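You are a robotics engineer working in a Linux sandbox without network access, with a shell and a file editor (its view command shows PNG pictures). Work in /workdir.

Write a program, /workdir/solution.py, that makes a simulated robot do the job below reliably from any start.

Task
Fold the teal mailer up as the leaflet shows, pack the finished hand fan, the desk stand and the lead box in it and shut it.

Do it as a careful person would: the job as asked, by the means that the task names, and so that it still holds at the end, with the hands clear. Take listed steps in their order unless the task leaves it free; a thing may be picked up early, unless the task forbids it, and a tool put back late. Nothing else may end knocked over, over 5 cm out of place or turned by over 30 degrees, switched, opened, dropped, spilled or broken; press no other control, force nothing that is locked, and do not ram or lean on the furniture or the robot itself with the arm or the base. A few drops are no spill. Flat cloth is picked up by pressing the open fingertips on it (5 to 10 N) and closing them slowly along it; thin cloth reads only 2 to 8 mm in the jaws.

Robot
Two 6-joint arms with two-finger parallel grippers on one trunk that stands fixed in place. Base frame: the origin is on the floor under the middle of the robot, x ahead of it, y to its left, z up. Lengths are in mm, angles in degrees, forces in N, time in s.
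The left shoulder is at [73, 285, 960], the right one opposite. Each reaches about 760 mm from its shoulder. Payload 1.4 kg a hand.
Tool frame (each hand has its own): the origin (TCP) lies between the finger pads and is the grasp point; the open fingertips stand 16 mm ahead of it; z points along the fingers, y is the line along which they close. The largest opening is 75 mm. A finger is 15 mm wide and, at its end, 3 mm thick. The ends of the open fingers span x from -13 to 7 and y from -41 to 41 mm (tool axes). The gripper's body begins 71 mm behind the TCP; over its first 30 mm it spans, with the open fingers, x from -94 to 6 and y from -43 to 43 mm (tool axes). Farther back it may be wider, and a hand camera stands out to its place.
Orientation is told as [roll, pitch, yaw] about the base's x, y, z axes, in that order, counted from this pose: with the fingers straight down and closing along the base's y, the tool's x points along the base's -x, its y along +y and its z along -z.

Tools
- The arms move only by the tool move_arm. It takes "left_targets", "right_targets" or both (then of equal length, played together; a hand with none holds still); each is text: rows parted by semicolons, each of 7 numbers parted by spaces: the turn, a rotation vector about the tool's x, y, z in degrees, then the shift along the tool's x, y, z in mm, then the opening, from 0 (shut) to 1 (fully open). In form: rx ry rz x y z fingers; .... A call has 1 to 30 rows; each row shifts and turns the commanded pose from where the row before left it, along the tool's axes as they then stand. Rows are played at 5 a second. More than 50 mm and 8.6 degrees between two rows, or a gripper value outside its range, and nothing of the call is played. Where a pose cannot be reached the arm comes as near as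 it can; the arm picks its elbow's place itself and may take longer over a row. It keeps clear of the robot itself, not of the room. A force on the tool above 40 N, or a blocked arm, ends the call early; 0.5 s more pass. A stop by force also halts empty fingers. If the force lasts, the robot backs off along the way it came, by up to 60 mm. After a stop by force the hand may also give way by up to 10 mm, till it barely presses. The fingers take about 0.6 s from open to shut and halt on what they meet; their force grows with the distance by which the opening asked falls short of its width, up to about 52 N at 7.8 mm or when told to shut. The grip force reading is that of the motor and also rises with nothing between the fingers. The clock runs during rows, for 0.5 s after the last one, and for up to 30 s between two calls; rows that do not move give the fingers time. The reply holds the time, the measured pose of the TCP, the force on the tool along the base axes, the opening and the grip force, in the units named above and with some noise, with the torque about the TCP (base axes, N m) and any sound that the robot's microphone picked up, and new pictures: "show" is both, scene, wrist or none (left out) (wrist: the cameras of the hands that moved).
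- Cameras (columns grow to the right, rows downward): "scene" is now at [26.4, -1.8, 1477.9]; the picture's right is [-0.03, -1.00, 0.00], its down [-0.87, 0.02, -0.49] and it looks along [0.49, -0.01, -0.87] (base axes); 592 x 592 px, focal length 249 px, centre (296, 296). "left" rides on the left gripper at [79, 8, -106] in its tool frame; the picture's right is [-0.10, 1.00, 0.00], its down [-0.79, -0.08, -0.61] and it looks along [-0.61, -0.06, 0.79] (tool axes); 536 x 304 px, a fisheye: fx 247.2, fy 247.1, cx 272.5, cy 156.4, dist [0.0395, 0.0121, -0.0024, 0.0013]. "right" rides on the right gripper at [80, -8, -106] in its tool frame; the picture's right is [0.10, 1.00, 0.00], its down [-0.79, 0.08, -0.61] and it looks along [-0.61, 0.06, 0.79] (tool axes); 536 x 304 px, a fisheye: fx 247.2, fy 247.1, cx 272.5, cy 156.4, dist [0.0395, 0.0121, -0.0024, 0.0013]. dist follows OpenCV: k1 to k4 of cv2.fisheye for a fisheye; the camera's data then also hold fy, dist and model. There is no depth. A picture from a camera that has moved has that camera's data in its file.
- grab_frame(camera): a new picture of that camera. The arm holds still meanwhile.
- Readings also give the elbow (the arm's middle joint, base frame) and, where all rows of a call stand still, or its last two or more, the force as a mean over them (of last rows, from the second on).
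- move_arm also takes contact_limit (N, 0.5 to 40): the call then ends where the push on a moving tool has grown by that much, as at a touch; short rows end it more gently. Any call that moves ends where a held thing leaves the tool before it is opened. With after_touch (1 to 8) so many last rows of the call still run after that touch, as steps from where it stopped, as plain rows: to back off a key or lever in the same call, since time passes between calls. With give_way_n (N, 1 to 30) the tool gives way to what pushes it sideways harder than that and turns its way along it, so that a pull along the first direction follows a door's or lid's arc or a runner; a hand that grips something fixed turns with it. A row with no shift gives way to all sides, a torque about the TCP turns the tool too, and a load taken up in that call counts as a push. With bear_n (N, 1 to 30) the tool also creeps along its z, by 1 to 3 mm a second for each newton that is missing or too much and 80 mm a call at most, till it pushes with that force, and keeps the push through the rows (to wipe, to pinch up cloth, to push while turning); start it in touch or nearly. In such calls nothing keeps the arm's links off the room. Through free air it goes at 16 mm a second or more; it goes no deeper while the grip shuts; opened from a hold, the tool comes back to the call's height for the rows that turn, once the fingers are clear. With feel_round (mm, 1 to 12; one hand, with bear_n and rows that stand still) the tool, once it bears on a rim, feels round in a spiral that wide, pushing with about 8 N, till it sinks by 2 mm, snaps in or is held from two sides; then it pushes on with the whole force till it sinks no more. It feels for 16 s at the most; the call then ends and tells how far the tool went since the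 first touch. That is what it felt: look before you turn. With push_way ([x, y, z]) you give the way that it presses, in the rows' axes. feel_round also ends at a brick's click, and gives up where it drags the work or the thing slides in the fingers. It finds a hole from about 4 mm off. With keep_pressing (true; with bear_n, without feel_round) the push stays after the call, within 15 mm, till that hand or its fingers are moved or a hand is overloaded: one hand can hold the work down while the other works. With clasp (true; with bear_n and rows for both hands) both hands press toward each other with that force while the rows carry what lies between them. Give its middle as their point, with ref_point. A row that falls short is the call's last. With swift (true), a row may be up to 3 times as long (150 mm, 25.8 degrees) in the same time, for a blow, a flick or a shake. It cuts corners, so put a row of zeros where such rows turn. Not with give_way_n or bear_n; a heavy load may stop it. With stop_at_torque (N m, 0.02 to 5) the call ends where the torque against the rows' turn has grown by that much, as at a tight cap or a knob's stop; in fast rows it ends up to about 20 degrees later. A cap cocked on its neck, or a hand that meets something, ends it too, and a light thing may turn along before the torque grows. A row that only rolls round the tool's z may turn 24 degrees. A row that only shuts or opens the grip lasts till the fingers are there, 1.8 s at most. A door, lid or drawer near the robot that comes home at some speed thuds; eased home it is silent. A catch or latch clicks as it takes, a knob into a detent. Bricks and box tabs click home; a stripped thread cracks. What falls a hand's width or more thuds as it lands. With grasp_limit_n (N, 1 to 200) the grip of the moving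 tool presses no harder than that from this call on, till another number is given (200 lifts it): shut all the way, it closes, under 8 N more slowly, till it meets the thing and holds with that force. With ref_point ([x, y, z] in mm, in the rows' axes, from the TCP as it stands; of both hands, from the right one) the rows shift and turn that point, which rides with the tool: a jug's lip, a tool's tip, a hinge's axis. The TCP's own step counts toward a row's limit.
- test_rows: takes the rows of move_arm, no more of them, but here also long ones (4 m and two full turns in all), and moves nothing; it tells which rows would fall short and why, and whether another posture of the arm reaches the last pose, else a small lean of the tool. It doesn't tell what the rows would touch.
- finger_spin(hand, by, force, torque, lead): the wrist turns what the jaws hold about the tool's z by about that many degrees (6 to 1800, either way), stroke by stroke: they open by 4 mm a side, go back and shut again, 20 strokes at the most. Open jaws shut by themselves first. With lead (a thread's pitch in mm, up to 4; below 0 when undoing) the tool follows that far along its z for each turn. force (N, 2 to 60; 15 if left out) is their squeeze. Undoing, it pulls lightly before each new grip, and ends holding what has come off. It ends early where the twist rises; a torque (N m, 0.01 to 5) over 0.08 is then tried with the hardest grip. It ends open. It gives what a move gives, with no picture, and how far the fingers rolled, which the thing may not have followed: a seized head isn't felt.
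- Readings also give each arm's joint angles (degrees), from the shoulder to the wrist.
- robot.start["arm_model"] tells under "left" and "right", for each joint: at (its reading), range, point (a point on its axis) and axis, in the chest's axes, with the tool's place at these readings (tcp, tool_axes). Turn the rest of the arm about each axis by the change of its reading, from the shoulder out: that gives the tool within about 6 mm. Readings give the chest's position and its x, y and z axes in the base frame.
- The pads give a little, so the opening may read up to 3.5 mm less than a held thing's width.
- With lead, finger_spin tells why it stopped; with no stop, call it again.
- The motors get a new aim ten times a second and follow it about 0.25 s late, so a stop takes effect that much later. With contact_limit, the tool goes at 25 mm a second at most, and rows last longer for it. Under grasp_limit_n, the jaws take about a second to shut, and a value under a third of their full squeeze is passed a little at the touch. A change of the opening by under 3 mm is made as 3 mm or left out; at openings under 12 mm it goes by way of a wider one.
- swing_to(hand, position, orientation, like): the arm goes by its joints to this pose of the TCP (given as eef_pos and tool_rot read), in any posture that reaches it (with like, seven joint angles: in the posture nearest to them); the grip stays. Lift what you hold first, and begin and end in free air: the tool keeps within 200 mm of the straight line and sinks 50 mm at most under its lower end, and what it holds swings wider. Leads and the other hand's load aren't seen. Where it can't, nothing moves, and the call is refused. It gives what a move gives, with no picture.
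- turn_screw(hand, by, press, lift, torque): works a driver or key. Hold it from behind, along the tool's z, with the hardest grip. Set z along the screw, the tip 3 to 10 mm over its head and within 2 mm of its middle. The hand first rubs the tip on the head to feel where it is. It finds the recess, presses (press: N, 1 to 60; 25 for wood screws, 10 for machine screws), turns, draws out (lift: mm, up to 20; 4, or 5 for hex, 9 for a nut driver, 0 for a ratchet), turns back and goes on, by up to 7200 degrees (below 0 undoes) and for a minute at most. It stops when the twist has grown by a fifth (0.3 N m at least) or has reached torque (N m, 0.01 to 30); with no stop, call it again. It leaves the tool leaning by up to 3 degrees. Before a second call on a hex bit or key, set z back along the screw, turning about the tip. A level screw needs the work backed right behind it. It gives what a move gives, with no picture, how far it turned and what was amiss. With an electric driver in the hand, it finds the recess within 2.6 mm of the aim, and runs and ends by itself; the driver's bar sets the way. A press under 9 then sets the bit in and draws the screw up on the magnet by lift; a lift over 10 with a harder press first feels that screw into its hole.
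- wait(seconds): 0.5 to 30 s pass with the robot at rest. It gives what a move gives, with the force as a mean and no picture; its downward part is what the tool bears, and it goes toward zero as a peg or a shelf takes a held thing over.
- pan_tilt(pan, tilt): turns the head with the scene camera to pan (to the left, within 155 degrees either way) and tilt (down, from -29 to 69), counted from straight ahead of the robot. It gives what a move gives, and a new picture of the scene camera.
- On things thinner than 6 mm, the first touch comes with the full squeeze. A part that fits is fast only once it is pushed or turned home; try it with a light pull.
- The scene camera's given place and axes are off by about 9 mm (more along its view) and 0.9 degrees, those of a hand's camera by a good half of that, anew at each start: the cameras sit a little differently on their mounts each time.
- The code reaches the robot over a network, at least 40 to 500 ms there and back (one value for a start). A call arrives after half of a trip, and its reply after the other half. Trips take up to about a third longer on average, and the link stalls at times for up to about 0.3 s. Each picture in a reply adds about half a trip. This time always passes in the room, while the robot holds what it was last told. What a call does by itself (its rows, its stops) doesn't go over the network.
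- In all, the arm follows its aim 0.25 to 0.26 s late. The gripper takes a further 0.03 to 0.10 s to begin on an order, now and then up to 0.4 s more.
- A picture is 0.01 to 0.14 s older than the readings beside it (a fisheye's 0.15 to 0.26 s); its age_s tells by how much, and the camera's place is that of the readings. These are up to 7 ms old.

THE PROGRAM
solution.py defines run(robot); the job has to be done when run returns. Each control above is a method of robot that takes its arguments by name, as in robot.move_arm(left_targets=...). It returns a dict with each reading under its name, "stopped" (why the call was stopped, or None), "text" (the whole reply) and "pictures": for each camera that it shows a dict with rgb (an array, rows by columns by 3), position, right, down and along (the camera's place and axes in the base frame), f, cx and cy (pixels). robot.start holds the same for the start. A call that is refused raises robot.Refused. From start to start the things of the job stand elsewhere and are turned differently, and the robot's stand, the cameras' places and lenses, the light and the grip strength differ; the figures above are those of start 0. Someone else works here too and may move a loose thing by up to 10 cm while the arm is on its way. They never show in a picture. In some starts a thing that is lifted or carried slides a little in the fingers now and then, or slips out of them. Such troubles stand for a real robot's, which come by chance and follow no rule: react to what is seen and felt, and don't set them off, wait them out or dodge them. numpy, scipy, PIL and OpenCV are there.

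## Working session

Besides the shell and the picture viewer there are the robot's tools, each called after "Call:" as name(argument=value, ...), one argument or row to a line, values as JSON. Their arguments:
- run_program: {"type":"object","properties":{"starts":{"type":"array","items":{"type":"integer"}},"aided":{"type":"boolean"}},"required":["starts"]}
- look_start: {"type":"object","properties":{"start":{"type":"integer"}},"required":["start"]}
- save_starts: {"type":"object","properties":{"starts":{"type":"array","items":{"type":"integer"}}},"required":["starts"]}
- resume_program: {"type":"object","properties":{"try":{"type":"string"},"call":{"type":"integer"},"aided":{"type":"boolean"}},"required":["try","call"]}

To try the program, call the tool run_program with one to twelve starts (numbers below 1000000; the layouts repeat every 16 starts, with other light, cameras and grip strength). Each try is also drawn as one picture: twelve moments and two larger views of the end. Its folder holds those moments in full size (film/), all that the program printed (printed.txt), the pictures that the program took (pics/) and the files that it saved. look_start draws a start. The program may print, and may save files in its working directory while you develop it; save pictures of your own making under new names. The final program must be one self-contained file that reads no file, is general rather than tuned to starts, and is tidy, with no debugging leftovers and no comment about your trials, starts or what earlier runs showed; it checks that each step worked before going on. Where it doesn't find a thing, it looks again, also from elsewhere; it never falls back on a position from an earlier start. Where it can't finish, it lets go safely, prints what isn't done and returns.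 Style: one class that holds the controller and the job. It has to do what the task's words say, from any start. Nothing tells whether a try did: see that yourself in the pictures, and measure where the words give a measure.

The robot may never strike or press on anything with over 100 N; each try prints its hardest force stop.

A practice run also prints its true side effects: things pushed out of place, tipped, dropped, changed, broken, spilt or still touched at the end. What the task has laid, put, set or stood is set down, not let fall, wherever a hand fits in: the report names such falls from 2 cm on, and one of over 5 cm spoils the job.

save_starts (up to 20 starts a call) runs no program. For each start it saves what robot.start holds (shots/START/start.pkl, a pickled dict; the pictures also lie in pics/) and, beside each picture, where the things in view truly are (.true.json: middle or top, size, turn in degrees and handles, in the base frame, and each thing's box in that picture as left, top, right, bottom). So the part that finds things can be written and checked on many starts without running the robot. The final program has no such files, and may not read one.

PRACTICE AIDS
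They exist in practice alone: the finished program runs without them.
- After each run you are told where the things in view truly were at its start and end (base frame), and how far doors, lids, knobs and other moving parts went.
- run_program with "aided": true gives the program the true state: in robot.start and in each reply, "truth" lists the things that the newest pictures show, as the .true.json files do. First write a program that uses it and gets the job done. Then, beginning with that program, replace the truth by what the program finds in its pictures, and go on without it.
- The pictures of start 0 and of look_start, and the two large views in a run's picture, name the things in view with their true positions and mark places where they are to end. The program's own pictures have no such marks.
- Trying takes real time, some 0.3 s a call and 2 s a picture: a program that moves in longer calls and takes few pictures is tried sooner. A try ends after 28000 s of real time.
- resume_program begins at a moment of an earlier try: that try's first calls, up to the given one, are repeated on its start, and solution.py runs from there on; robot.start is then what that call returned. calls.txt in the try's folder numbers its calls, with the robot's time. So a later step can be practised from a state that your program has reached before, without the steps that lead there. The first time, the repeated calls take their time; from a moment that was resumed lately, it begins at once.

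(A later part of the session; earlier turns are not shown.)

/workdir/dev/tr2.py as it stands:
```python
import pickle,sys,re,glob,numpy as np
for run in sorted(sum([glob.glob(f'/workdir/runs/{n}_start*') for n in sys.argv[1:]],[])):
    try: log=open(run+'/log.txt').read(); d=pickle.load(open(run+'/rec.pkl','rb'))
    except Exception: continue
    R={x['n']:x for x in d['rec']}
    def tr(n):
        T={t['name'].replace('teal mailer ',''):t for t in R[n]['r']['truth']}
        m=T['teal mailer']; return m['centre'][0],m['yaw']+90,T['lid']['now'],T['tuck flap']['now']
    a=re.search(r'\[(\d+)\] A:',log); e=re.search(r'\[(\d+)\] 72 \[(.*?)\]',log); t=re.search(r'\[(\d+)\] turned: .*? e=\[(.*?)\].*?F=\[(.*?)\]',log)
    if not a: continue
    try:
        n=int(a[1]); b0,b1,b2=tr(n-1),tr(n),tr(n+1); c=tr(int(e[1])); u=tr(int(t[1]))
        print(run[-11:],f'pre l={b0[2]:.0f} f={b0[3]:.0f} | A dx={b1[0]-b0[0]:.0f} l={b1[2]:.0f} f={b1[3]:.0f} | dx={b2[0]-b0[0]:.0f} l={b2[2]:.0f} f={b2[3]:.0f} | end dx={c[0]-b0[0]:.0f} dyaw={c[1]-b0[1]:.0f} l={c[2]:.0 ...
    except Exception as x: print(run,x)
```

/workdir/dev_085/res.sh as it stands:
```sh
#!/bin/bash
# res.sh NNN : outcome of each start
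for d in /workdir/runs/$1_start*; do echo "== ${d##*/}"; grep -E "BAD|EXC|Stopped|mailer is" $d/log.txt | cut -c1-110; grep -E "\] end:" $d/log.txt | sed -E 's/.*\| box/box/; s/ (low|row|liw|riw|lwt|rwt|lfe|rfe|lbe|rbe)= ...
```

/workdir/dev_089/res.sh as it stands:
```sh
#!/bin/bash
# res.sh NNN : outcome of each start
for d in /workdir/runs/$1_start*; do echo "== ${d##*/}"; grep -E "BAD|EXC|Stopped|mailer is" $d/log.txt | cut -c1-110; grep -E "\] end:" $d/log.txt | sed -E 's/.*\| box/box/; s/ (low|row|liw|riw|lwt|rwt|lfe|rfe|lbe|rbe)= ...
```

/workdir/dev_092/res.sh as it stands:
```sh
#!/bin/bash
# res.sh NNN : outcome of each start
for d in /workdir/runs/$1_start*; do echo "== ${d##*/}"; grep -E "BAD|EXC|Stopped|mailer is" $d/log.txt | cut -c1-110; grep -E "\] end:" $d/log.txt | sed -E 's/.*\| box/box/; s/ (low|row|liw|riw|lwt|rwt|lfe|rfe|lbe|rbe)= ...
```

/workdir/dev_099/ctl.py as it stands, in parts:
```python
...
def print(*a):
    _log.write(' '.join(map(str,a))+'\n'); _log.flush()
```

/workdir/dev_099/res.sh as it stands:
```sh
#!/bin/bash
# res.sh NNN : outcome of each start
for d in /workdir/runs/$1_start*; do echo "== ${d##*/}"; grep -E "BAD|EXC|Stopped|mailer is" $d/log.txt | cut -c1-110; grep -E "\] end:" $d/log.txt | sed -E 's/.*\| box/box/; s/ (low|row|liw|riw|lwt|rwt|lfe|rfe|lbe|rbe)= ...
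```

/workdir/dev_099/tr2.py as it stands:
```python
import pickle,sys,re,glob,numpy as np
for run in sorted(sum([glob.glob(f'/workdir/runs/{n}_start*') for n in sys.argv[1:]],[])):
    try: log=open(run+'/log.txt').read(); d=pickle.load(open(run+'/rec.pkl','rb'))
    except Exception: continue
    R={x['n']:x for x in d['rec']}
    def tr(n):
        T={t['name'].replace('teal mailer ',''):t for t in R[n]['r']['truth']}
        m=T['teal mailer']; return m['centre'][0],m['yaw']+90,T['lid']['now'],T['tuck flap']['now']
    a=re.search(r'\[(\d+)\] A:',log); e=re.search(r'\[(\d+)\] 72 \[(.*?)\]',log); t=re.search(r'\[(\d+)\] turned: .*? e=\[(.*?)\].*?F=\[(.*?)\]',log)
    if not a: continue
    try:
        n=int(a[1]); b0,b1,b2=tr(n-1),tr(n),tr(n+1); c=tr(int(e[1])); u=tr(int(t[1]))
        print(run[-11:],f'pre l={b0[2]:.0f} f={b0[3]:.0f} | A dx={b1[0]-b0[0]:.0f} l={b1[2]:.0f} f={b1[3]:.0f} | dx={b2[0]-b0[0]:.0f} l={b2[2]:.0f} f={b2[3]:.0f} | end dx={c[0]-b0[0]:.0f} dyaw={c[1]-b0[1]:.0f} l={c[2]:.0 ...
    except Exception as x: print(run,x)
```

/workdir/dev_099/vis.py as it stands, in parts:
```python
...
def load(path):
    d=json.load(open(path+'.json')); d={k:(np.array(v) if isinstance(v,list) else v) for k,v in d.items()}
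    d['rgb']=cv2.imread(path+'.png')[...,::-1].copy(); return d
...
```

```bash
cd /workdir && bash dev/res.sh 100 | cut -c1-200; python3 dev/tr2.py 100 | cut -c1-200; tail -32 runs/100_start63/log.txt | cut -c1-270
```

```text
== 100_start51
The mailer is folded, packed and shut.
box 419 -19 741 6 0 lwing=89  tabl=105.9,0.6 tabr=105.9,0.7
== 100_start57
The mailer is folded, packed and shut.
box 404 -16 741 3 0 lwing=89  tabl=105.9,0.6 tabr=105.9,0.6
== 100_start60
The mailer is folded, packed and shut.
box 418 -26 741 4 0 lwing=89  tabl=105.9,0.6 tabr=105.9,0.6
== 100_start61
The mailer is folded, packed and shut.
box 410 -27 741 5 0 lwing=89 rwing=89  tabl=105.9,0.6 tabr=105.8,0.5
== 100_start62
The mailer is folded, packed and shut.
box 411 -23 741 5 0 lwing=89  tabl=105.8,0.5 tabr=105.8,0.8
== 100_start63
Stopped: the right side wall does not roll over its ears. Not done: fold in the ears and the side walls; pack 
box 378 -32 741 -1 0 
== 100_start64
The mailer is folded, packed and shut.
box 409 -26 741 1 0 lwing=89  tabl=105.8,0.4 tabr=105.8,0.5
== 100_start65
The mailer is folded, packed and shut.
box 414 -20 741 4 0 lwing=89  tabl=105.9,0.7 tabr=105.8,0.5
== 100_start66
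The mailer is folded, packed and shut.
box 417 -34 741 5 0 lwing=89 rwing=89  tabl=105.8,0.7 tabr=105.9,0.6
== 100_start67
The mailer is folded, packed and shut.
box 412 -20 741 5 0 lwing=89 rwing=89  tabl=105.9,0.6 tabr=105.8,0.7
== 100_start68
The mailer is folded, packed and shut.
box 414 -20 741 5 0 lwing=89 rwing=89  tabl=105.8,0.5 tabr=105.9,0.6
== 100_start69
The mailer is folded, packed and shut.
box 418 -22 741 4 0 lwing=89  tabl=105.9,0.6 tabr=105.9,0.7
100_start51 pre l=30 f=67 | A dx=0 l=41 f=68 | dx=0 l=52 f=109 | end dx=2 dyaw=-1 l=67 f=131 found 105.  69. | turned l=71 f=103 e= 8.7 -1.9  3.  F=-0.2  2.5  4.2
100_start57 pre l=28 f=66 | A dx=-1 l=40 f=68 | dx=-1 l=52 f=112 | end dx=-11 dyaw=-1 l=72 f=130 found 114.  71. | turned l=72 f=102 e=10.2  0.8  2.5 F=-0.7  1.6  4.6
100_start60 pre l=31 f=66 | A dx=0 l=41 f=67 | dx=0 l=51 f=108 | end dx=-7 dyaw=-1 l=70 f=130 found 113.  72. | turned l=72 f=102 e=8.  2.2 2.3 F=0.4 2.5 5.2
100_start61 pre l=30 f=66 | A dx=0 l=42 f=66 | dx=-1 l=52 f=110 | end dx=3 dyaw=-2 l=70 f=125 found 110.  71. | turned l=77 f=100 e= 9.1  0.5 -1.4 F=-1.6  2.4  2.8
100_start62 pre l=32 f=66 | A dx=0 l=42 f=66 | dx=3 l=54 f=102 | end dx=6 dyaw=-2 l=68 f=126 found 110.  70. | turned l=77 f=100 e= 5.6 -0.9 -2.  F=-0.   1.6  3.2
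100_start64 pre l=30 f=65 | A dx=0 l=42 f=67 | dx=3 l=51 f=110 | end dx=3 dyaw=-1 l=71 f=128 found 113.  72. | turned l=75 f=101 e= 8.9 -0.3  0.9 F=-0.9  1.5  4.7
100_start65 pre l=31 f=65 | A dx=0 l=42 f=66 | dx=1 l=51 f=110 | end dx=2 dyaw=-1 l=70 f=124 found 108.  69. | turned l=73 f=102 e= 9.6 -3.1  2.9 F=0.1 0.7 4.9
100_start66 pre l=32 f=64 | A dx=0 l=41 f=67 | dx=3 l=53 f=102 | end dx=11 dyaw=-4 l=71 f=120 found 109.  71. | turned l=78 f=99 e= 7.  -1.4 -2.1 F=-1.4  1.5  3.5
100_start67 pre l=30 f=66 | A dx=0 l=42 f=67 | dx=4 l=57 f=97 | end dx=-1 dyaw=-4 l=69 f=132 found 110.  71. | turned l=76 f=100 e= 8.5 -1.1 -1.3 F=0.3 1.8 4.6
100_start68 pre l=32 f=65 | A dx=0 l=40 f=66 | dx=1 l=52 f=109 | end dx=2 dyaw=-2 l=69 f=127 found 108.  69. | turned l=74 f=101 e= 7.6 -2.2  2.2 F=-0.9  2.1  3.6
100_start69 pre l=32 f=66 | A dx=0 l=42 f=67 | dx=2 l=54 f=107 | end dx=7 dyaw=-4 l=67 f=128 found 105.  68. | turned l=78 f=99 e= 8.8 -0.9 -3.1 F=-0.4  2.   2.8
[227] closing: l [-31.  107.2  24.4] e=[-9.  -0.8  0.4] r=2.9 F=[-0.  -2.4  4.5] o=17.2
[228] squeezed: l [-31.1 110.3  24.4] e=[-9.1  0.3  0.4] r=3.1 F=[ 1.7 -2.3  4.8] o=8.3
  # 230 heard: click, click
[230] pressed 13 2: l [-34.7 113.5  20.3] e=[-12.7   3.5  -4.1] r=3.1 F=[-1.2 -0.8 19.7] o=9.1
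[231] relaxed: l [-27.5 107.9  23.4] e=[ 7.2 -5.6  3.1] r=1.6 F=[-0.2 -3.2 -3. ] o=8.6
== MARK first side call 231 t 403.3
  grip says [374.9 -37.3 740. ] -3.4
[233] handed over: l [-32.2 108.8  23. ] e=[-5.1  1.2 -0.4] r=2.0 F=[-3.6  0.8  2.7] o=8.5
  # 234 stopped in row 12 (right hand): the held thing left the tool; 
[237] ear 1 133: r [ 32.7 -83.   36.3] e=[4.3 0.  4.3] r=1.8 F=[-1.8 -1.2  1.7] o=0.0
[238] ear 1 152: r [ 43.8 -74.5  34. ] e=[ 4.1 -2.1  2. ] r=0.8 F=[-1.4 -0.8  1.5] o=0.0
[239] ear 1 161: r [ 49.3 -72.8  34.1] e=[ 5.8 -2.6  2.1] r=1.2 F=[-1.6 -1.3  1.5] o=0.0
[240] ear 1: r [ 49.7 -72.7  33.8] e=[ 6.2 -2.5  1.8] r=1.3 F=[-1.5 -0.3  1.1] o=0.0
[241] ear left: r [   1.1 -181.7   96.5] e=[1.1 3.3 1.5] r=1.4 F=[-0.1 -0.  -1.1] o=0.0
[243] ear -1 134: r [ -38.1 -105.8   32.5] e=[ -9.7 -22.8 -12.5] r=5.6 F=[-0.  -7.6  0.4] o=0.0
[244] ear -1 172: r [ -50.4 -100.7   29.3] e=[-10.7 -28.3 -15.7] r=7.0 F=[-0.4 -9.1  0.1] o=0.0
[245] ear -1: r [ -52.1 -100.    29.1] e=[-12.4 -27.6 -15.9] r=7.4 F=[ 0.7 -6.7  0.4] o=0.0
[246] ear left: r [   0.1 -185.7   92.9] e=[ 0.1 -0.7 -2.1] r=1.1 F=[-2.5 -0.4  0.4] o=0.0
[249] under: r [ -38.7 -229.2   11.5] e=[-3.7 -1.2 -0.5] r=0.4 F=[ 1.  -1.6 -2.1] o=0.0
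[250] lowered: r [ -31.7 -225.3   18.1] e=[ 3.3 -3.3 -3.9] r=1.3 F=[ 1.6 -2.5 -1.6] o=0.0
[251] 65: r [ -22.5 -141.1  113.7] e=[-0.5  1.7  3.6] r=1.7 F=[ 0.4 -0.4 -0.8] o=0.0
  grip says [377.4 -34.5 740. ] -2.5
[254] 90: r [-29.7 -91.6  91.2] e=[-8.7  3.  -2.7] r=2.1 F=[-1.9 -1.2 -0.3] o=38.0
[255] over: r [ -31.5 -104.5   70.2] e=[-8.  -2.5 -7.7] r=2.4 F=[-1.4 -1.4  0.3] o=75.0
[256] astride: r [ -34.2 -122.8   46.8] e=[-11.  -18.3  -8.7] r=4.4 F=[ 1.7  1.  -0.1] o=71.0
[257] closing: r [ -31.8 -116.6   17.4] e=[-9.8 -8.6 -6.6] r=2.6 F=[ 2.1  0.3 -0.2] o=16.3
[258] squeezed: r [ -31.1 -115.1   17.3] e=[-9.1 -5.1 -6.7] r=2.0 F=[1.3 2.1 0.4] o=2.0
at RuntimeError('the right side wall does not roll over its ears') ['do_job:1941', 'fold_sides:1891', 'roll_side_wall:1171']
Stopped: the right side wall does not roll over its ears. Not done: fold in the ears and the side walls; pack the desk stand, the lead box and the hand fan; tuck in the wings and the flap and shut the lid.
[265 471s] end: l [-159.4  457.   205.7] e=[-1.8 -1.   1.7] r=0.8 F=[-1.5 -0.8 -1.6] o=75.0 | box 378 -32 741 -1 0 lwt=81 rbe=94 rwt=32 
   items {' fan': (136, 352, 22, -87, 0), 'tand': (221, -366, 13, 106, 0), ' box': (179, -271, 11, 96, 0)}
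== MARK end call 265 t 470.9
```

```bash
cd /workdir && cat dev/g3.py
```

```text
    def note_grip(self, hand, hinged=True):
        """Note how the hand lies on the front wall, or on a fixed wall, while the floor is on the table."""
        p, R = self.pose(hand)
        R = self.axes().T @ R
        normal = R[:, 1] * np.sign(R[0, 1])
        T = turn(Y, math.degrees(math.atan2(normal[0], normal[2]))) if hinged else np.eye(3)
        self.grip = hand, T.T @ (self.to_box(p) - FRONT_CREASE), T.T @ R, hinged

    def follow_grip(self):
        """Tell the mailer's place from the hand that holds it."""
        hand, p, R, _ = self.grip
        place, axes = self.pose(hand)
        across = axes @ R.T @ Y
        self.yaw = math.degrees(math.atan2(-across[0], across[1]))
        self.origin = (place - axes @ R.T @ p - self.axes() @ FRONT_CREASE) * (1, 1, 0) + TABLE * Z
        self.debug('  grip says', self.origin, round(self.yaw, 1))

    def steady(self, wall=88, down=8, heel=0):
        """The waypoint of the hand that holds the mailer; heel lifts the left side."""
        _, p, R, hinged = self.grip
        T, H, edge = turn(Y, wall * hinged), turn(X, heel), vec(0, -113 * np.sign(heel), 0)
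        return self.at(edge + H @ (FRONT_CREASE + T @ p - edge), H @ T @ R, 0, -down * Z, (0, 0, 0))

    def steer(self, *points, **options):
        return self.move(**{self.grip[0]: points}, **options)

    def shift_box(self, x, y):
        """Slide the mailer to a place by its front wall, square to the robot."""
        self.steer(self.steady(down=2), step=10)
        self.origin, self.yaw = vec(x, y, TABLE), 0.0
        self.steer(self.steady(down=2), self.steady(), step=14)
        self.locate()
        self.note_grip(self.grip[0], self.grip[3])
        self.steer(self.steady())

    def raise_front_wall(self, hand):
        """Tip the mailer back by its lid, take the front wall, set the floor down and bend the wall past upright."""
        other, way = OTHER[hand], self.on_front_wall
        self.let_go()
        self.origin, self.yaw = self.work + (-18, 10 * SIDE[hand], 0), 0.0
        self.go(other, *[self.on_wing(a, np.interp(a, (38, 80), (25, 0)), 21) for a in (78, 64, 50, 38)], step=14)
        self.note_step('tipped', other)
        away = [self.way(other, *self.on_wing(38, 25, 21, 0.3, back=back)) for back in (0, 0, 50)]
        self.angles.update({'floor': 35, 'back': 72, 'lid': 2, other + '_wing': 22})
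        for _ in range(3):
            self.locate(floor=12, back=12)
            tilt = self.angles['floor']
            if tilt < 15:
                raise RuntimeError('the mailer does not tip back')
            bend = 56 - tilt
            self.go(hand, way(bend, 0.9, back=70, tilt=tilt, flat=0.8 * bend), step=40)
            self.go(hand, way(bend, 0.9, tilt=tilt, flat=0.8 * bend), step=12)
            if self.pinch(way(bend, tilt=tilt, flat=0.4 * bend), hand):
                break
            self.go(hand, *[way(bend, 0.9, back=back, tilt=tilt, flat=0.8 * bend) for back in (0, 0, 0, 70)], step=14)
        else:
            raise RuntimeError('the front wall was missed')
        self.note_step('front pinch', hand)
        self.move(**{other: away + [self.way(other, (110, 290, 170), (35, 10, 20))]}, step=25)
        self.go(hand, *[way(90 - (90 - bend) * t / tilt, tilt=t, push=(0, 0, 9 * t / tilt - 9))
                        for t in np.linspace(tilt, 0, 5)[1:]], step=12)
        self.angles.update({'floor': 0, 'front': 88, other + '_wing': 12})
        self.locate(back=6, **{other + '_wing': 10})
        self.note_grip(hand)
        self.note_step('down', hand)
        self.steer(*[self.steady(a, 9) for a in (90, 100, 108)], step=10)
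        self.call('wait', seconds=5)
        self.steer(self.steady(100, 6), self.steady(90, 4), step=14)
        self.note_step('fw 90', hand)
        if self.reading[hand + '_opening'] < 1:
            raise RuntimeError('the front wall slipped out of the fingers')

    def fold_ear(self, hand, end, far=158):
        """Push the back ear (end 1) or the front ear (end -1) far in, so that it springs back to square."""
        def way(a, radius=44, up=0.0, force=0.0):
            along, inward = vec(-end * sind(a), cosd(a), 0), vec(-end * cosd(a), -sind(a), 0)
            lean = [np.interp(a, (0, 90, 150), part) for part in zip(*leans)]
            return vec(64 * end, 109.8, height + up) + radius * along - 7 * inward, lean, 0, force * inward

        def short():
            x, y, _ = self.where(hand) * (-end, SIDE[hand], 1) + (64, -109.8, 0)
            return far + 90 - (math.degrees(math.atan2(x, y) + math.asin(ahead / max(math.hypot(x, y), 20))) + 90) % 360

        leans = [(46, 30, -15), (43, 34, -32), (42, 36, -40)] if end > 0 else [(14, 14, 0), (20, 28, 0), (24, 18, 0)]
        height, ahead, clear = (32, 1.5, 127) if end > 0 else (45, 15, 103)
        behind = [((clear * end, 205, height + 18), leans[0]), ((clear * end, 152, height), leans[0])]
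        for _ in range(3):
            self.go(hand, ((60 * end, 235, 115), leans[0], 0), behind[0], step=35)
            aim = far - 22
            self.go(hand, behind[1], *[way(a, force=1 + a / 100) for a in np.linspace(0, aim, 10)], step=14)
            for _ in range(3):
                self.note_step(f'ear {end} {far - short():.0f}', hand)
                if not 2 < short() < 60:
                    break
                aim += min(short(), 20)
                self.go(hand, way(aim, force=2.5), step=6)
            self.call('wait', seconds=3)
            missing = short()
            self.note_step(f'ear {end}', hand, cam=1)
            way_out = [way(120), way(90, up=15)] if missing < 90 else behind[::-1]
            self.go(hand, *way_out, ((0, 185, 95), (25, 24, 0)), step=20)
            self.note_step('ear left', hand)
            if missing < 12:
                return
        raise RuntimeError(f'an ear on the {hand} does not fold in')

    def fold_ears(self, hand):
        self.fold_ear(hand, 1)
        self.fold_ear(hand, -1)
        self.angles.update({hand + '_back_ear': 90, hand + '_front_ear': 90})

    def dress_back_wall(self, hand):
        """Set the back wall upright again where folding the ears has pushed it back."""
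        way = self.on_wing
        self.steer(self.steady(70))
        self.follow_grip()
        self.angles.update({'front': 70, 'back': 72, 'lid': 2, hand + '_wing': 4})
        for far in (100, 108, 116):
            self.pinch_wing(hand, 21)
            lid = -np.clip(2 * self.angles['lid'] - 10, 0, 25)
            self.go(hand, *[way(a, -4, 21, push=2 * vec(-sind(a), 0, cosd(a)), lid=lid)
                            for a in np.linspace(80, far, 4)], step=12)
            self.call('wait', seconds=4)
            self.note_step('dress', hand)
            self.go(hand, *[way(a, -4, 21, 0.8) for a in (100, 100, 92, 84)], step=12)
            self.go(hand, way(84, 0, 21, 0.8, back=65), ((50, 230, 160), (55, 15, 10), 0.8),
                    ((0, 280, 120), (52, 10, 0), 0), step=25)
            self.angles.update({'back': 85, 'lid': 2, hand + '_wing': 3})
            self.locate(back=6, lid=3)
            self.note_step('dressed', hand)
            if self.angles['back'] + 0.6 * min(self.angles['lid'], 5) > 85:
                return
        raise RuntimeError('the back wall does not stay upright')

    def roll_side_wall(self, hand):
        """Raise a side panel, roll its inner wall over the ears and squeeze it home."""
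        def way(outer, top, lean, opening=0.0, reach=43.0, force=0.0, off=3.0):
            angles = outer + top * vec(0, 0.5, 1)
            along = np.array([vec(0, cosd(a), sind(a)) for a in angles])
            normal = np.cross(X, along[2])
            point = vec(-22, 113.3, 1.5) + vec(65, 6.7, reach) @ along - off * normal
            return point, (lean, 18 + top / 30, 0), opening, force * normal, (0, -37.5 * opening, 16)

        lean, self.clicks = (52, 10, 0), 0
        self.go(hand, ((-35, 280, 110), lean, 0), step=35)
        self.steer(self.steady(70, 1, 8 * SIDE[hand]), step=14)
        self.go(hand, ((-35, 275, 14), lean), ((-35, 228, 12), lean), step=14)
        self.note_step('under', hand, cam=1)
        self.move(**{hand: [self.way(hand, (-35, 222, 22), lean)], self.grip[0]: [self.steady(70, down=7)]}, step=10)
        self.note_step('lowered', hand, cam=1)
        self.go(hand, way(25, 6, 52, off=10), way(45, 18, 50, off=6), way(65, 28, 42, force=1), step=12)
        self.note_step('65', hand)
        self.go(hand, way(82, 38, 32, force=1), step=12)
        self.steer(self.steady(90, down=9), step=12)
        self.follow_grip()
        self.go(hand, way(90, 55, 18, 0.5, force=1.5), step=12)
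        self.note_step('90', hand)
        self.go(hand, way(90, 75, 2, 0.9, force=2), way(90, 95, -12, 1, force=3), step=10)
        self.note_step('over', hand, cam=1)
        self.go(hand, way(90, 110, -12, 1, force=4), way(90, 122, -10, 0.95, force=4), step=8)
        self.note_step('astride', hand, cam=1)
        final = (-22, 110, 24), (0, 22, 0), 0, (0, 0, -3)
        closing = (103, 32, -9, 0.8), (104, 29, -7, 0.62), (106, 26, -4, 0.42), (108, 24, -2, 0.22)
        self.go(hand, *[((-22, y, z), (out, 22, 0), opening, (0, 0, -3)) for y, z, out, opening in closing], step=8)
        self.note_step('closing', hand, cam=1)
        self.go(hand, final, final, final, step=8)
        self.note_step('squeezed', hand)
        if not 6.5 < self.reading[hand + '_opening'] < 11:
            raise RuntimeError(f'the {hand} side wall does not roll over its ears')
        self.angles.update({f'{hand}_{part}': 90 for part in ('outer', 'top', 'inner')})

    def click_side_wall(self, hand):
        """Press the pinched double wall down, with less and less of a squeeze, till its tabs click into the floor."""
        lean = (0, 22, 0)
        for again in (False, True):
            if again:
                self.go(hand, *[((-22, 110, z), lean, 0.17) for z in (self.where(hand)[2], 38, 38)], step=8)
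                self.pinch(((-22, 110, 38), lean, 0), hand)
            press = (-22, 110, self.where(hand)[2]), lean, 0, (0, 1.5, -25)
            self.go(hand, press, step=8)
            for limit in (13, 9.5, 7, 5):
                self.go(hand, press, press, grasp_limit_n=limit, insist=False)
                self.note_step(f'pressed {limit} {self.clicks}', hand)
                if self.clicks > 1 or self.where(hand)[2] < 12:
                    break
            self.move(**{hand: [(*self.pose(hand), 0, np.zeros(3))]}, grasp_limit_n=200, step=12)
            self.note_step('relaxed', hand)
            if self.clicks > 1:
                break
        self.tabs_home[hand] = self.clicks

    def press_side_wall(self, hand):
        """Press on top of a side wall with the shut fingertips, till both of its tabs have clicked."""
        lean, self.clicks = (-3, 15, 75), self.tabs_home[hand]
        for x, force in ((-10, 20), (-20, 26), (5, 26), (-10, 30)):
            if self.clicks > 1:
                return
            self.locate()
            self.go(hand, ((x - 20, 200, 125), lean, 0), ((x - 8, 110, 110), lean), step=30)
            self.settle(hand)
            self.land(hand, (x, 109, 69), lean, 0, TIP)
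            self.note_step('on top', hand)
            self.go(hand, ((x, 109, 68), lean, 0, (0, 0, -force)), step=6)
            self.note_step(f'topped {self.clicks}', hand)
            self.go(hand, ((x, 109, 69), lean), ((x - 8, 110, 110), lean), ((-30, 280, 130), (0, 10, 70)), step=18)
        if not self.clicks:
            raise RuntimeError(f'the tabs of the {hand} side wall do not click home')

    def hand_over(self, hand):
        """Hold the mailer by the finished side wall, and let go of the front wall."""
        other = OTHER[hand]
        self.follow_grip()
        self.note_grip(hand, hinged=False)
        self.steer(self.steady())
        self.go(other, self.on_front_wall(90, 0.3), self.on_front_wall(90, 0.3),
                self.on_front_wall(90, 0.3, back=50), step=20)
        self.note_step('handed over', hand)

    def leave_side_wall(self, *hands):
        """Let go of finished side walls, and take the hands up and out to the sides."""
        for hand in hands:
            self.relax(hand)
        lean = (0, 28, 0)
        away = [((-36, 111, 48), lean), ((-50, 112, 88), lean), ((-50, 200, 105), lean),
                ((-30, 280, 130), (0, 10, 70), 1)]
        self.move(**{hand: [(*self.goal[hand], 0.35)] * 2 + [self.way(hand, *point) for point in away]
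                     for hand in hands}, step=18)
```

```bash
cd /workdir && grep -n "stopped\|short\|reach" runs/100_start63/log.txt | cut -c1-220; python3 - <<'E'
import pickle,numpy as np
d=pickle.load(open('runs/100_start63/rec.pkl','rb'))
for x in d['rec']:
    if 229<=x['n']<=259:
        r=x['r']; T={t['name'].replace('teal mailer ',''):t for t in (r.get('truth') or [])}
        m=T.get('teal mailer')
        s=f"{x['n']} {x['control'][:5]} t={r.get('t')} "
        if m: s+=f" box {m['centre'][0]:.0f} {m['centre'][1]:.0f} {m['yaw']+90:.0f} tilt {m['tilt']}"
        for k in ('right front ear','right back ear','front wall','right outer wall','right wall top','right inner wall','back wall','lid'):
            if k in T: s+=f" {''.join(w[0] for w in k.split())}={T[k]['now']:.0f}"
        if 'left_wrist_force' in r: s+=f" Fl={np.round(r['left_wrist_force']).astype(int).tolist()} Fr={np.round(r['right_wrist_force']).astype(int).tolist()} q={np.round(r['right_joint angles']).astype(int).tolist()}"
        print(s)
E
ls runs/100_start63/film runs/100_start63/pics | tail -30; grep -h "ear -1" runs/100_start6[0-24-9]/log.txt | cut -c1-130 | head -50
```

```text
37:  # 143 stopped in row 8 (right hand):  at 40 N ; 
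96:  # 234 stopped in row 12 (right hand): the held thing left the tool; 
229 move_ t=400.2  box 377 -42 -4 tilt 0 rbe=-10 fw=90 row=1 bw=86 l=1 Fl=[2, -4, 24] Fr=[-1, -1, 13] q=[33, 17, 0, 138, 2, 62, -50]
230 move_ t=401.2  box 377 -42 -4 tilt 0 rbe=-10 fw=89 row=1 bw=86 l=1 Fl=[-1, -1, 20] Fr=[0, -2, 12] q=[33, 17, 0, 138, 2, 62, -50]
231 move_ t=403.3  box 377 -42 -4 tilt 0 rbe=-10 fw=89 row=1 bw=87 l=1 Fl=[0, -3, -3] Fr=[-1, -2, 16] q=[33, 17, 0, 138, 2, 62, -50]
232 move_ t=404.3  box 377 -42 -4 tilt 0 rbe=-10 fw=90 row=1 bw=87 l=1 Fl=[-4, 1, 2] Fr=[-1, -2, 12] q=[33, 17, 0, 138, 2, 62, -50]
233 move_ t=406.2  box 375 -45 -5 tilt 1 rbe=-10 fw=89 row=0 bw=87 Fl=[-4, 1, 3] Fr=[0, 1, -1] q=[26, 6, 0, 138, 17, 61, -56]
234 move_ t=409.3  box 379 -54 -5 tilt 3 rbe=-10 fw=90 row=0 riw=0 Fl=[-1, 0, 1] Fr=[-2, 1, 0] q=[-9, 15, 0, 130, 16, 40, -23]
235 move_ t=410.6  box 381 -50 -5 tilt 2 rbe=-10 fw=90 row=0 riw=0 Fl=[2, -2, 5] Fr=[0, 0, 0] q=[-9, 15, 0, 130, 16, 39, -22]
236 move_ t=413.0  box 381 -50 -5 tilt 3 rbe=-10 fw=90 row=0 riw=0 Fl=[1, -2, 5] Fr=[-2, 1, 1] q=[-14, 38, 0, 116, -6, 40, 18]
237 move_ t=417.3  box 380 -50 -5 tilt 3 rbe=146 fw=90 row=0 bw=88 l=1 Fl=[2, 0, 7] Fr=[-2, -1, 2] q=[8, 35, 0, 151, -59, 58, 64]
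238 move_ t=418.6  box 380 -50 -5 tilt 3 rbe=155 fw=90 row=0 bw=88 l=1 Fl=[1, -1, 6] Fr=[-1, -1, 2] q=[10, 36, 0, 148, -56, 61, 68]
239 move_ t=419.4  box 380 -50 -5 tilt 3 rbe=162 fw=90 row=0 bw=88 l=1 Fl=[1, -1, 5] Fr=[-2, -1, 2] q=[10, 36, 0, 147, -55, 62, 68]
240 wait t=423.1  box 381 -50 -5 tilt 3 rbe=162 fw=90 row=0 bw=88 l=1 Fl=[2, -1, 5] Fr=[-2, 0, 1] q=[10, 36, 0, 147, -55, 62, 68]
241 move_ t=426.1  box 381 -50 -5 tilt 3 rbe=94 fw=90 row=0 riw=0 Fl=[2, -1, 4] Fr=[0, 0, -1] q=[0, 1, 0, 141, 9, 66, 9]
242 move_ t=428.0  box 381 -50 -5 tilt 3 fw=90 row=0 riw=0 bw=88 l=1 Fl=[1, 0, 5] Fr=[1, -1, 0] q=[6, -10, 0, 155, 18, 78, 11]
243 move_ t=431.9  box 379 -39 -6 tilt 1 rbe=94 fw=90 row=0 riw=0 Fl=[1, 3, 7] Fr=[0, -8, 0] q=[23, 13, 0, 143, -2, 81, 29]
244 move_ t=433.1  box 374 -36 -9 tilt 1 rbe=94 fw=90 row=0 riw=0 Fl=[0, 4, 7] Fr=[-1, -9, 0] q=[25, 13, 0, 143, 0, 81, 31]
245 wait t=436.8  box 373 -36 -9 tilt 0 rbe=94 fw=90 row=0 riw=0 Fl=[1, 3, 8] Fr=[0, -7, 0] q=[25, 13, 0, 143, 0, 81, 32]
246 move_ t=439.5  box 379 -34 -6 tilt 0 rbe=94 fw=90 row=-0 riw=0 Fl=[1, 1, 5] Fr=[-2, 0, 0] q=[0, 1, 0, 141, 9, 67, 9]
247 move_ t=441.1  box 379 -34 -6 tilt 0 fw=90 row=-0 riw=0 bw=88 l=1 Fl=[1, 3, 6] Fr=[-2, 0, 0] q=[-32, 26, 0, 118, 54, 40, -36]
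248 move_ t=442.2  box 381 -32 -5 tilt 7 fw=90 row=-0 riw=0 bw=88 l=1 Fl=[2, 0, 4] Fr=[-2, 2, 0] q=[-32, 26, 0, 118, 58, 40, -40]
249 move_ t=445.1  box 378 -37 -6 tilt 8 rbe=94 fw=90 row=-0 riw=0 bw=88 Fl=[2, -1, 1] Fr=[1, -2, -2] q=[-23, 38, 0, 129, 22, 37, -25]
250 move_ t=446.5  box 380 -37 -4 tilt 1 rbe=94 fw=90 row=6 riw=8 bw=88 Fl=[-1, 3, 8] Fr=[1, -3, -2] q=[-22, 36, 0, 130, 20, 37, -22]
251 move_ t=449.8  box 382 -38 -3 tilt 1 rbe=94 fw=88 row=-1 riw=-1 Fl=[-1, 2, 9] Fr=[0, 0, -1] q=[-1, 3, 0, 142, 6, 48, 12]
252 move_ t=451.2  box 382 -38 -3 tilt 0 rbe=94 fw=88 row=-1 riw=-1 Fl=[-1, 1, 8] Fr=[-1, 0, -1] q=[14, 0, 0, 139, 10, 64, 24]
253 move_ t=452.1  box 382 -38 -3 tilt 0 rbe=94 fw=88 row=-1 riw=-1 Fl=[-1, 1, 10] Fr=[0, 0, -2] q=[14, 0, 0, 139, 10, 65, 24]
254 move_ t=453.4  box 382 -38 -3 tilt 0 rbe=94 fw=88 row=-1 l=1 Fl=[-1, 1, 10] Fr=[-2, -1, 0] q=[24, 6, 0, 134, 14, 80, 28]
255 move_ t=455.2  box 382 -38 -3 tilt 0 rbe=94 fw=88 row=-1 riw=-1 Fl=[-1, 1, 11] Fr=[-2, -1, 0] q=[38, 20, 0, 118, 34, 110, 39]
256 move_ t=456.7  box 382 -38 -3 tilt 0 rbe=94 fw=88 row=-1 riw=-1 Fl=[-2, 1, 12] Fr=[2, 1, 0] q=[37, 21, 0, 123, 26, 111, 36]
257 move_ t=458.7  box 382 -38 -3 tilt 0 rbe=94 fw=88 row=-0 riw=-1 Fl=[-1, 2, 10] Fr=[2, 0, 0] q=[33, 21, 0, 132, 10, 103, 32]
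258 move_ t=460.0  box 382 -38 -3 tilt 0 rbe=94 fw=88 row=-0 riw=-1 Fl=[-1, 2, 12] Fr=[1, 2, 0] q=[32, 20, 0, 134, 7, 100, 31]
259 move_ t=461.3  box 378 -33 0 tilt 0 rbe=94 fw=88 row=0 riw=-1 Fl=[0, 1, -2] Fr=[2, 1, -1] q=[32, 20, 0, 134, 6, 100, 31]
122_scene.json
122_scene.png
124_scene.json
124_scene.png
133_scene.json
133_scene.png
135_scene.json
135_scene.png
162_scene.json
162_scene.png
174_scene.json
174_scene.png
187_scene.json
187_scene.png
189_scene.json
189_scene.png
205_scene.json
205_scene.png
208_scene.json
208_scene.png
214_scene.json
214_scene.png
220_scene.json
220_scene.png
236_scene.json
236_scene.png
246_scene.json
246_scene.png
299_scene.json
299_scene.png
[186] ear -1 146: l [-31.4  88.5  42.1] e=[-3.   5.5 -2.9] r=1.3 F=[-0.1  3.4  0.1] o=0.0
[187] ear -1 166: l [-40.9  78.4  42.3] e=[-6.1  2.3 -2.7] r=1.4 F=[-0.4  4.1  1.3] o=0.0
[188] ear -1: l [-41.2  78.1  42.6] e=[-6.3  2.  -2.4] r=1.4 F=[0.3 1.8 0.8] o=0.0
[225] ear -1 148: r [-32.4 -87.8  42.9] e=[-4.  -4.8 -2.1] r=1.4 F=[-0.  -2.6  1.2] o=0.0
[226] ear -1 163: r [-39.7 -80.8  42.9] e=[-6.  -3.7 -2.1] r=1.4 F=[-0.1 -3.   0.9] o=0.0
[227] ear -1: r [-40.6 -80.3  42.6] e=[-6.9 -3.2 -2.4] r=1.7 F=[-0.7 -3.6  0.9] o=0.0
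[197] ear -1 145: r [-31.6 -89.7  40.7] e=[-3.2 -6.7 -4.3] r=1.3 F=[-0.1 -3.1  0.8] o=0.0
[198] ear -1 165: r [-40.  -77.5  42.3] e=[-4.6 -1.8 -2.7] r=0.9 F=[-1.  -2.6  0.8] o=0.0
[199] ear -1: r [-40.2 -77.2  42.4] e=[-4.8 -1.5 -2.6] r=0.9 F=[-0.4 -2.7  1. ] o=0.0
[237] ear -1 151: l [-33.4  84.9  41.6] e=[-5.   1.9 -3.4] r=1.5 F=[-1.3  1.5  0.9] o=0.0
[238] ear -1 164: l [-39.6  79.6  41.7] e=[-7.9  0.5 -3.3] r=2.0 F=[-0.6  2.7 -0.1] o=0.0
[239] ear -1: l [-41.2  78.3  42.2] e=[-9.5 -0.8 -2.8] r=2.5 F=[0.3 1.1 1.2] o=0.0
[221] ear -1 147: l [-34.   91.6  43.3] e=[-5.6  8.6 -1.7] r=1.6 F=[-0.8  3.2  1.4] o=0.0
[222] ear -1 165: l [-41.1  82.6  42.4] e=[-6.7  6.1 -2.6] r=1.4 F=[-0.1  3.4  1.3] o=0.0
[223] ear -1: l [-41.3  82.2  42.4] e=[-6.9  5.7 -2.6] r=1.5 F=[0.5 3.2 0.5] o=0.0
[259] ear -1 151: r [-34.6 -88.4  42.6] e=[-6.2 -5.4 -2.4] r=1.7 F=[-1.4 -3.6  1.5] o=0.0
[260] ear -1 163: r [-40.4 -83.6  42.5] e=[-8.2 -5.  -2.5] r=2.1 F=[ 0.2 -3.9  1.1] o=0.0
[261] ear -1: r [-41.8 -81.3  42.9] e=[-9.7 -2.7 -2.1] r=2.3 F=[ 0.  -2.1  0.9] o=0.0
[196] ear -1 147: l [-32.1  88.8  42.1] e=[-3.7  5.8 -2.9] r=1.1 F=[-0.8  2.2 -0.1] o=0.0
[197] ear -1 162: l [-39.   81.7  43.1] e=[-4.6  5.2 -1.9] r=0.9 F=[0.8 3.7 0.8] o=0.0
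[198] ear -1: l [-39.2  81.1  42.8] e=[-4.8  4.7 -2.2] r=1.4 F=[0.4 4.6 1.1] o=0.0
[235] ear -1 151: r [-34.7 -87.7  40.5] e=[-6.3 -4.7 -4.5] r=1.4 F=[-0.8 -3.   0.9] o=0.0
[236] ear -1 164: r [-40.8 -82.3  40. ] e=[-9.  -3.3 -5. ] r=1.9 F=[-0.9 -2.8  0.8] o=0.0
[237] ear -1: r [-42.5 -81.1  40.2] e=[-10.7  -2.1  -4.8] r=2.2 F=[-1.1 -1.8  1.2] o=0.0
[228] ear -1 148: r [-30.6 -85.   42.9] e=[-2.2 -2.  -2.1] r=1.0 F=[ 0.1 -3.3  0.6] o=0.0
[229] ear -1 164: r [-39.5 -78.8  42.4] e=[-5.7 -1.7 -2.6] r=1.7 F=[-0.4 -3.6  0.8] o=0.0
[230] ear -1: r [-39.8 -78.7  42.4] e=[-6.  -1.6 -2.6] r=1.8 F=[-0.1 -3.5  1.3] o=0.0
[268] ear -1 148: l [-34.1  89.9  40.1] e=[-5.7  6.9 -4.9] r=1.7 F=[-0.4  3.4  0.8] o=0.0
[269] ear -1 165: l [-41.1  81.3  41.8] e=[-7.7  3.9 -3.2] r=1.6 F=[-0.3  2.2  0.8] o=0.0
[270] ear -1: l [-43.   79.   41.8] e=[-9.6  1.6 -3.2] r=2.1 F=[-0.3  1.9  0.2] o=0.0
[221] ear -1 148: l [-32.   87.5  40.8] e=[-3.6  4.5 -4.2] r=1.3 F=[-0.9  2.5  0.7] o=0.0
[222] ear -1 166: l [-40.5  78.7  41.5] e=[-6.7  1.7 -3.5] r=1.5 F=[-1.4  2.9 -0.2] o=0.0
[223] ear -1: l [-41.1  78.3  41.7] e=[-7.2  1.3 -3.3] r=1.7 F=[-0.5  2.8  0.9] o=0.0
[261] ear -1 150: r [-33.1 -86.2  41.7] e=[-4.7 -3.2 -3.3] r=1.2 F=[-0.  -1.9  0.2] o=0.0
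[262] ear -1 166: r [-41.2 -79.8  41.1] e=[-8.7 -1.5 -3.9] r=1.8 F=[-0.3 -1.7 -0.3] o=0.0
[263] ear -1: r [-42.5 -79.2  41.2] e=[-10.   -0.9  -3.8] r=2.3 F=[-0.2 -2.4  1. ] o=0.0
[236] ear -1 152: r [-34.3 -86.   42.4] e=[-5.9 -3.  -2.6] r=1.7 F=[-0.2 -2.8  0. ] o=0.0
[237] ear -1 161: r [-38.3 -81.6  42.3] e=[-6.9 -2.2 -2.7] r=1.7 F=[-0.4 -2.2  0. ] o=0.0
[238] ear -1: r [-38.5 -80.1  42.8] e=[-7.  -0.8 -2.2] r=1.7 F=[-0.5 -3.7  0.6] o=0.0
[276] ear -1 151: l [-32.9  84.1  42.3] e=[-4.5  1.1 -2.7] r=0.9 F=[-1.3  2.6  0.7] o=0.0
[277] ear -1 161: l [-37.9  79.7  42.1] e=[-6.2  0.7 -2.9] r=1.5 F=[-0.5  2.3  0.3] o=0.0
[278] ear -1: l [-39.5  78.9  42.2] e=[-7.8 -0.2 -2.8] r=1.9 F=[-0.2  2.2  0.8] o=0.0
[240] ear -1 149: r [-29.8 -81.7  42.6] e=[-1.4  1.3 -2.4] r=0.6 F=[-0.8 -1.6  1.1] o=0.0
[241] ear -1 164: r [-38.6 -76.7  42.5] e=[-5.7  1.1 -2.5] r=1.4 F=[-0.4 -3.3  0.6] o=0.0
[242] ear -1: r [-40. -76.  42.] e=[-7.1  1.9 -3. ] r=1.9 F=[-0.7 -1.5 -0.5] o=0.0
[280] ear -1 150: l [-34.2  87.9  43.2] e=[-5.8  4.9 -1.8] r=1.5 F=[-0.7  3.2  1.1] o=0.0
[281] ear -1 168: l [-42.4  81.2  42.7] e=[-10.    2.7  -2.3] r=1.5 F=[-0.6  2.8  1.7] o=0.0
[282] ear -1: l [-42.9  80.7  42.6] e=[-10.6   2.2  -2.4] r=1.7 F=[-0.4  2.9  0.8] o=0.0
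[187] ear -1 146: r [-30.8 -86.9  43.3] e=[-2.4 -3.8 -1.7] r=1.0 F=[-0.3 -3.5  0.7] o=0.0
[188] ear -1 159: r [-36.6 -79.8  43.8] e=[-2.1 -3.4 -1.2] r=1.1 F=[ 0.1 -3.1  1.8] o=0.0
```

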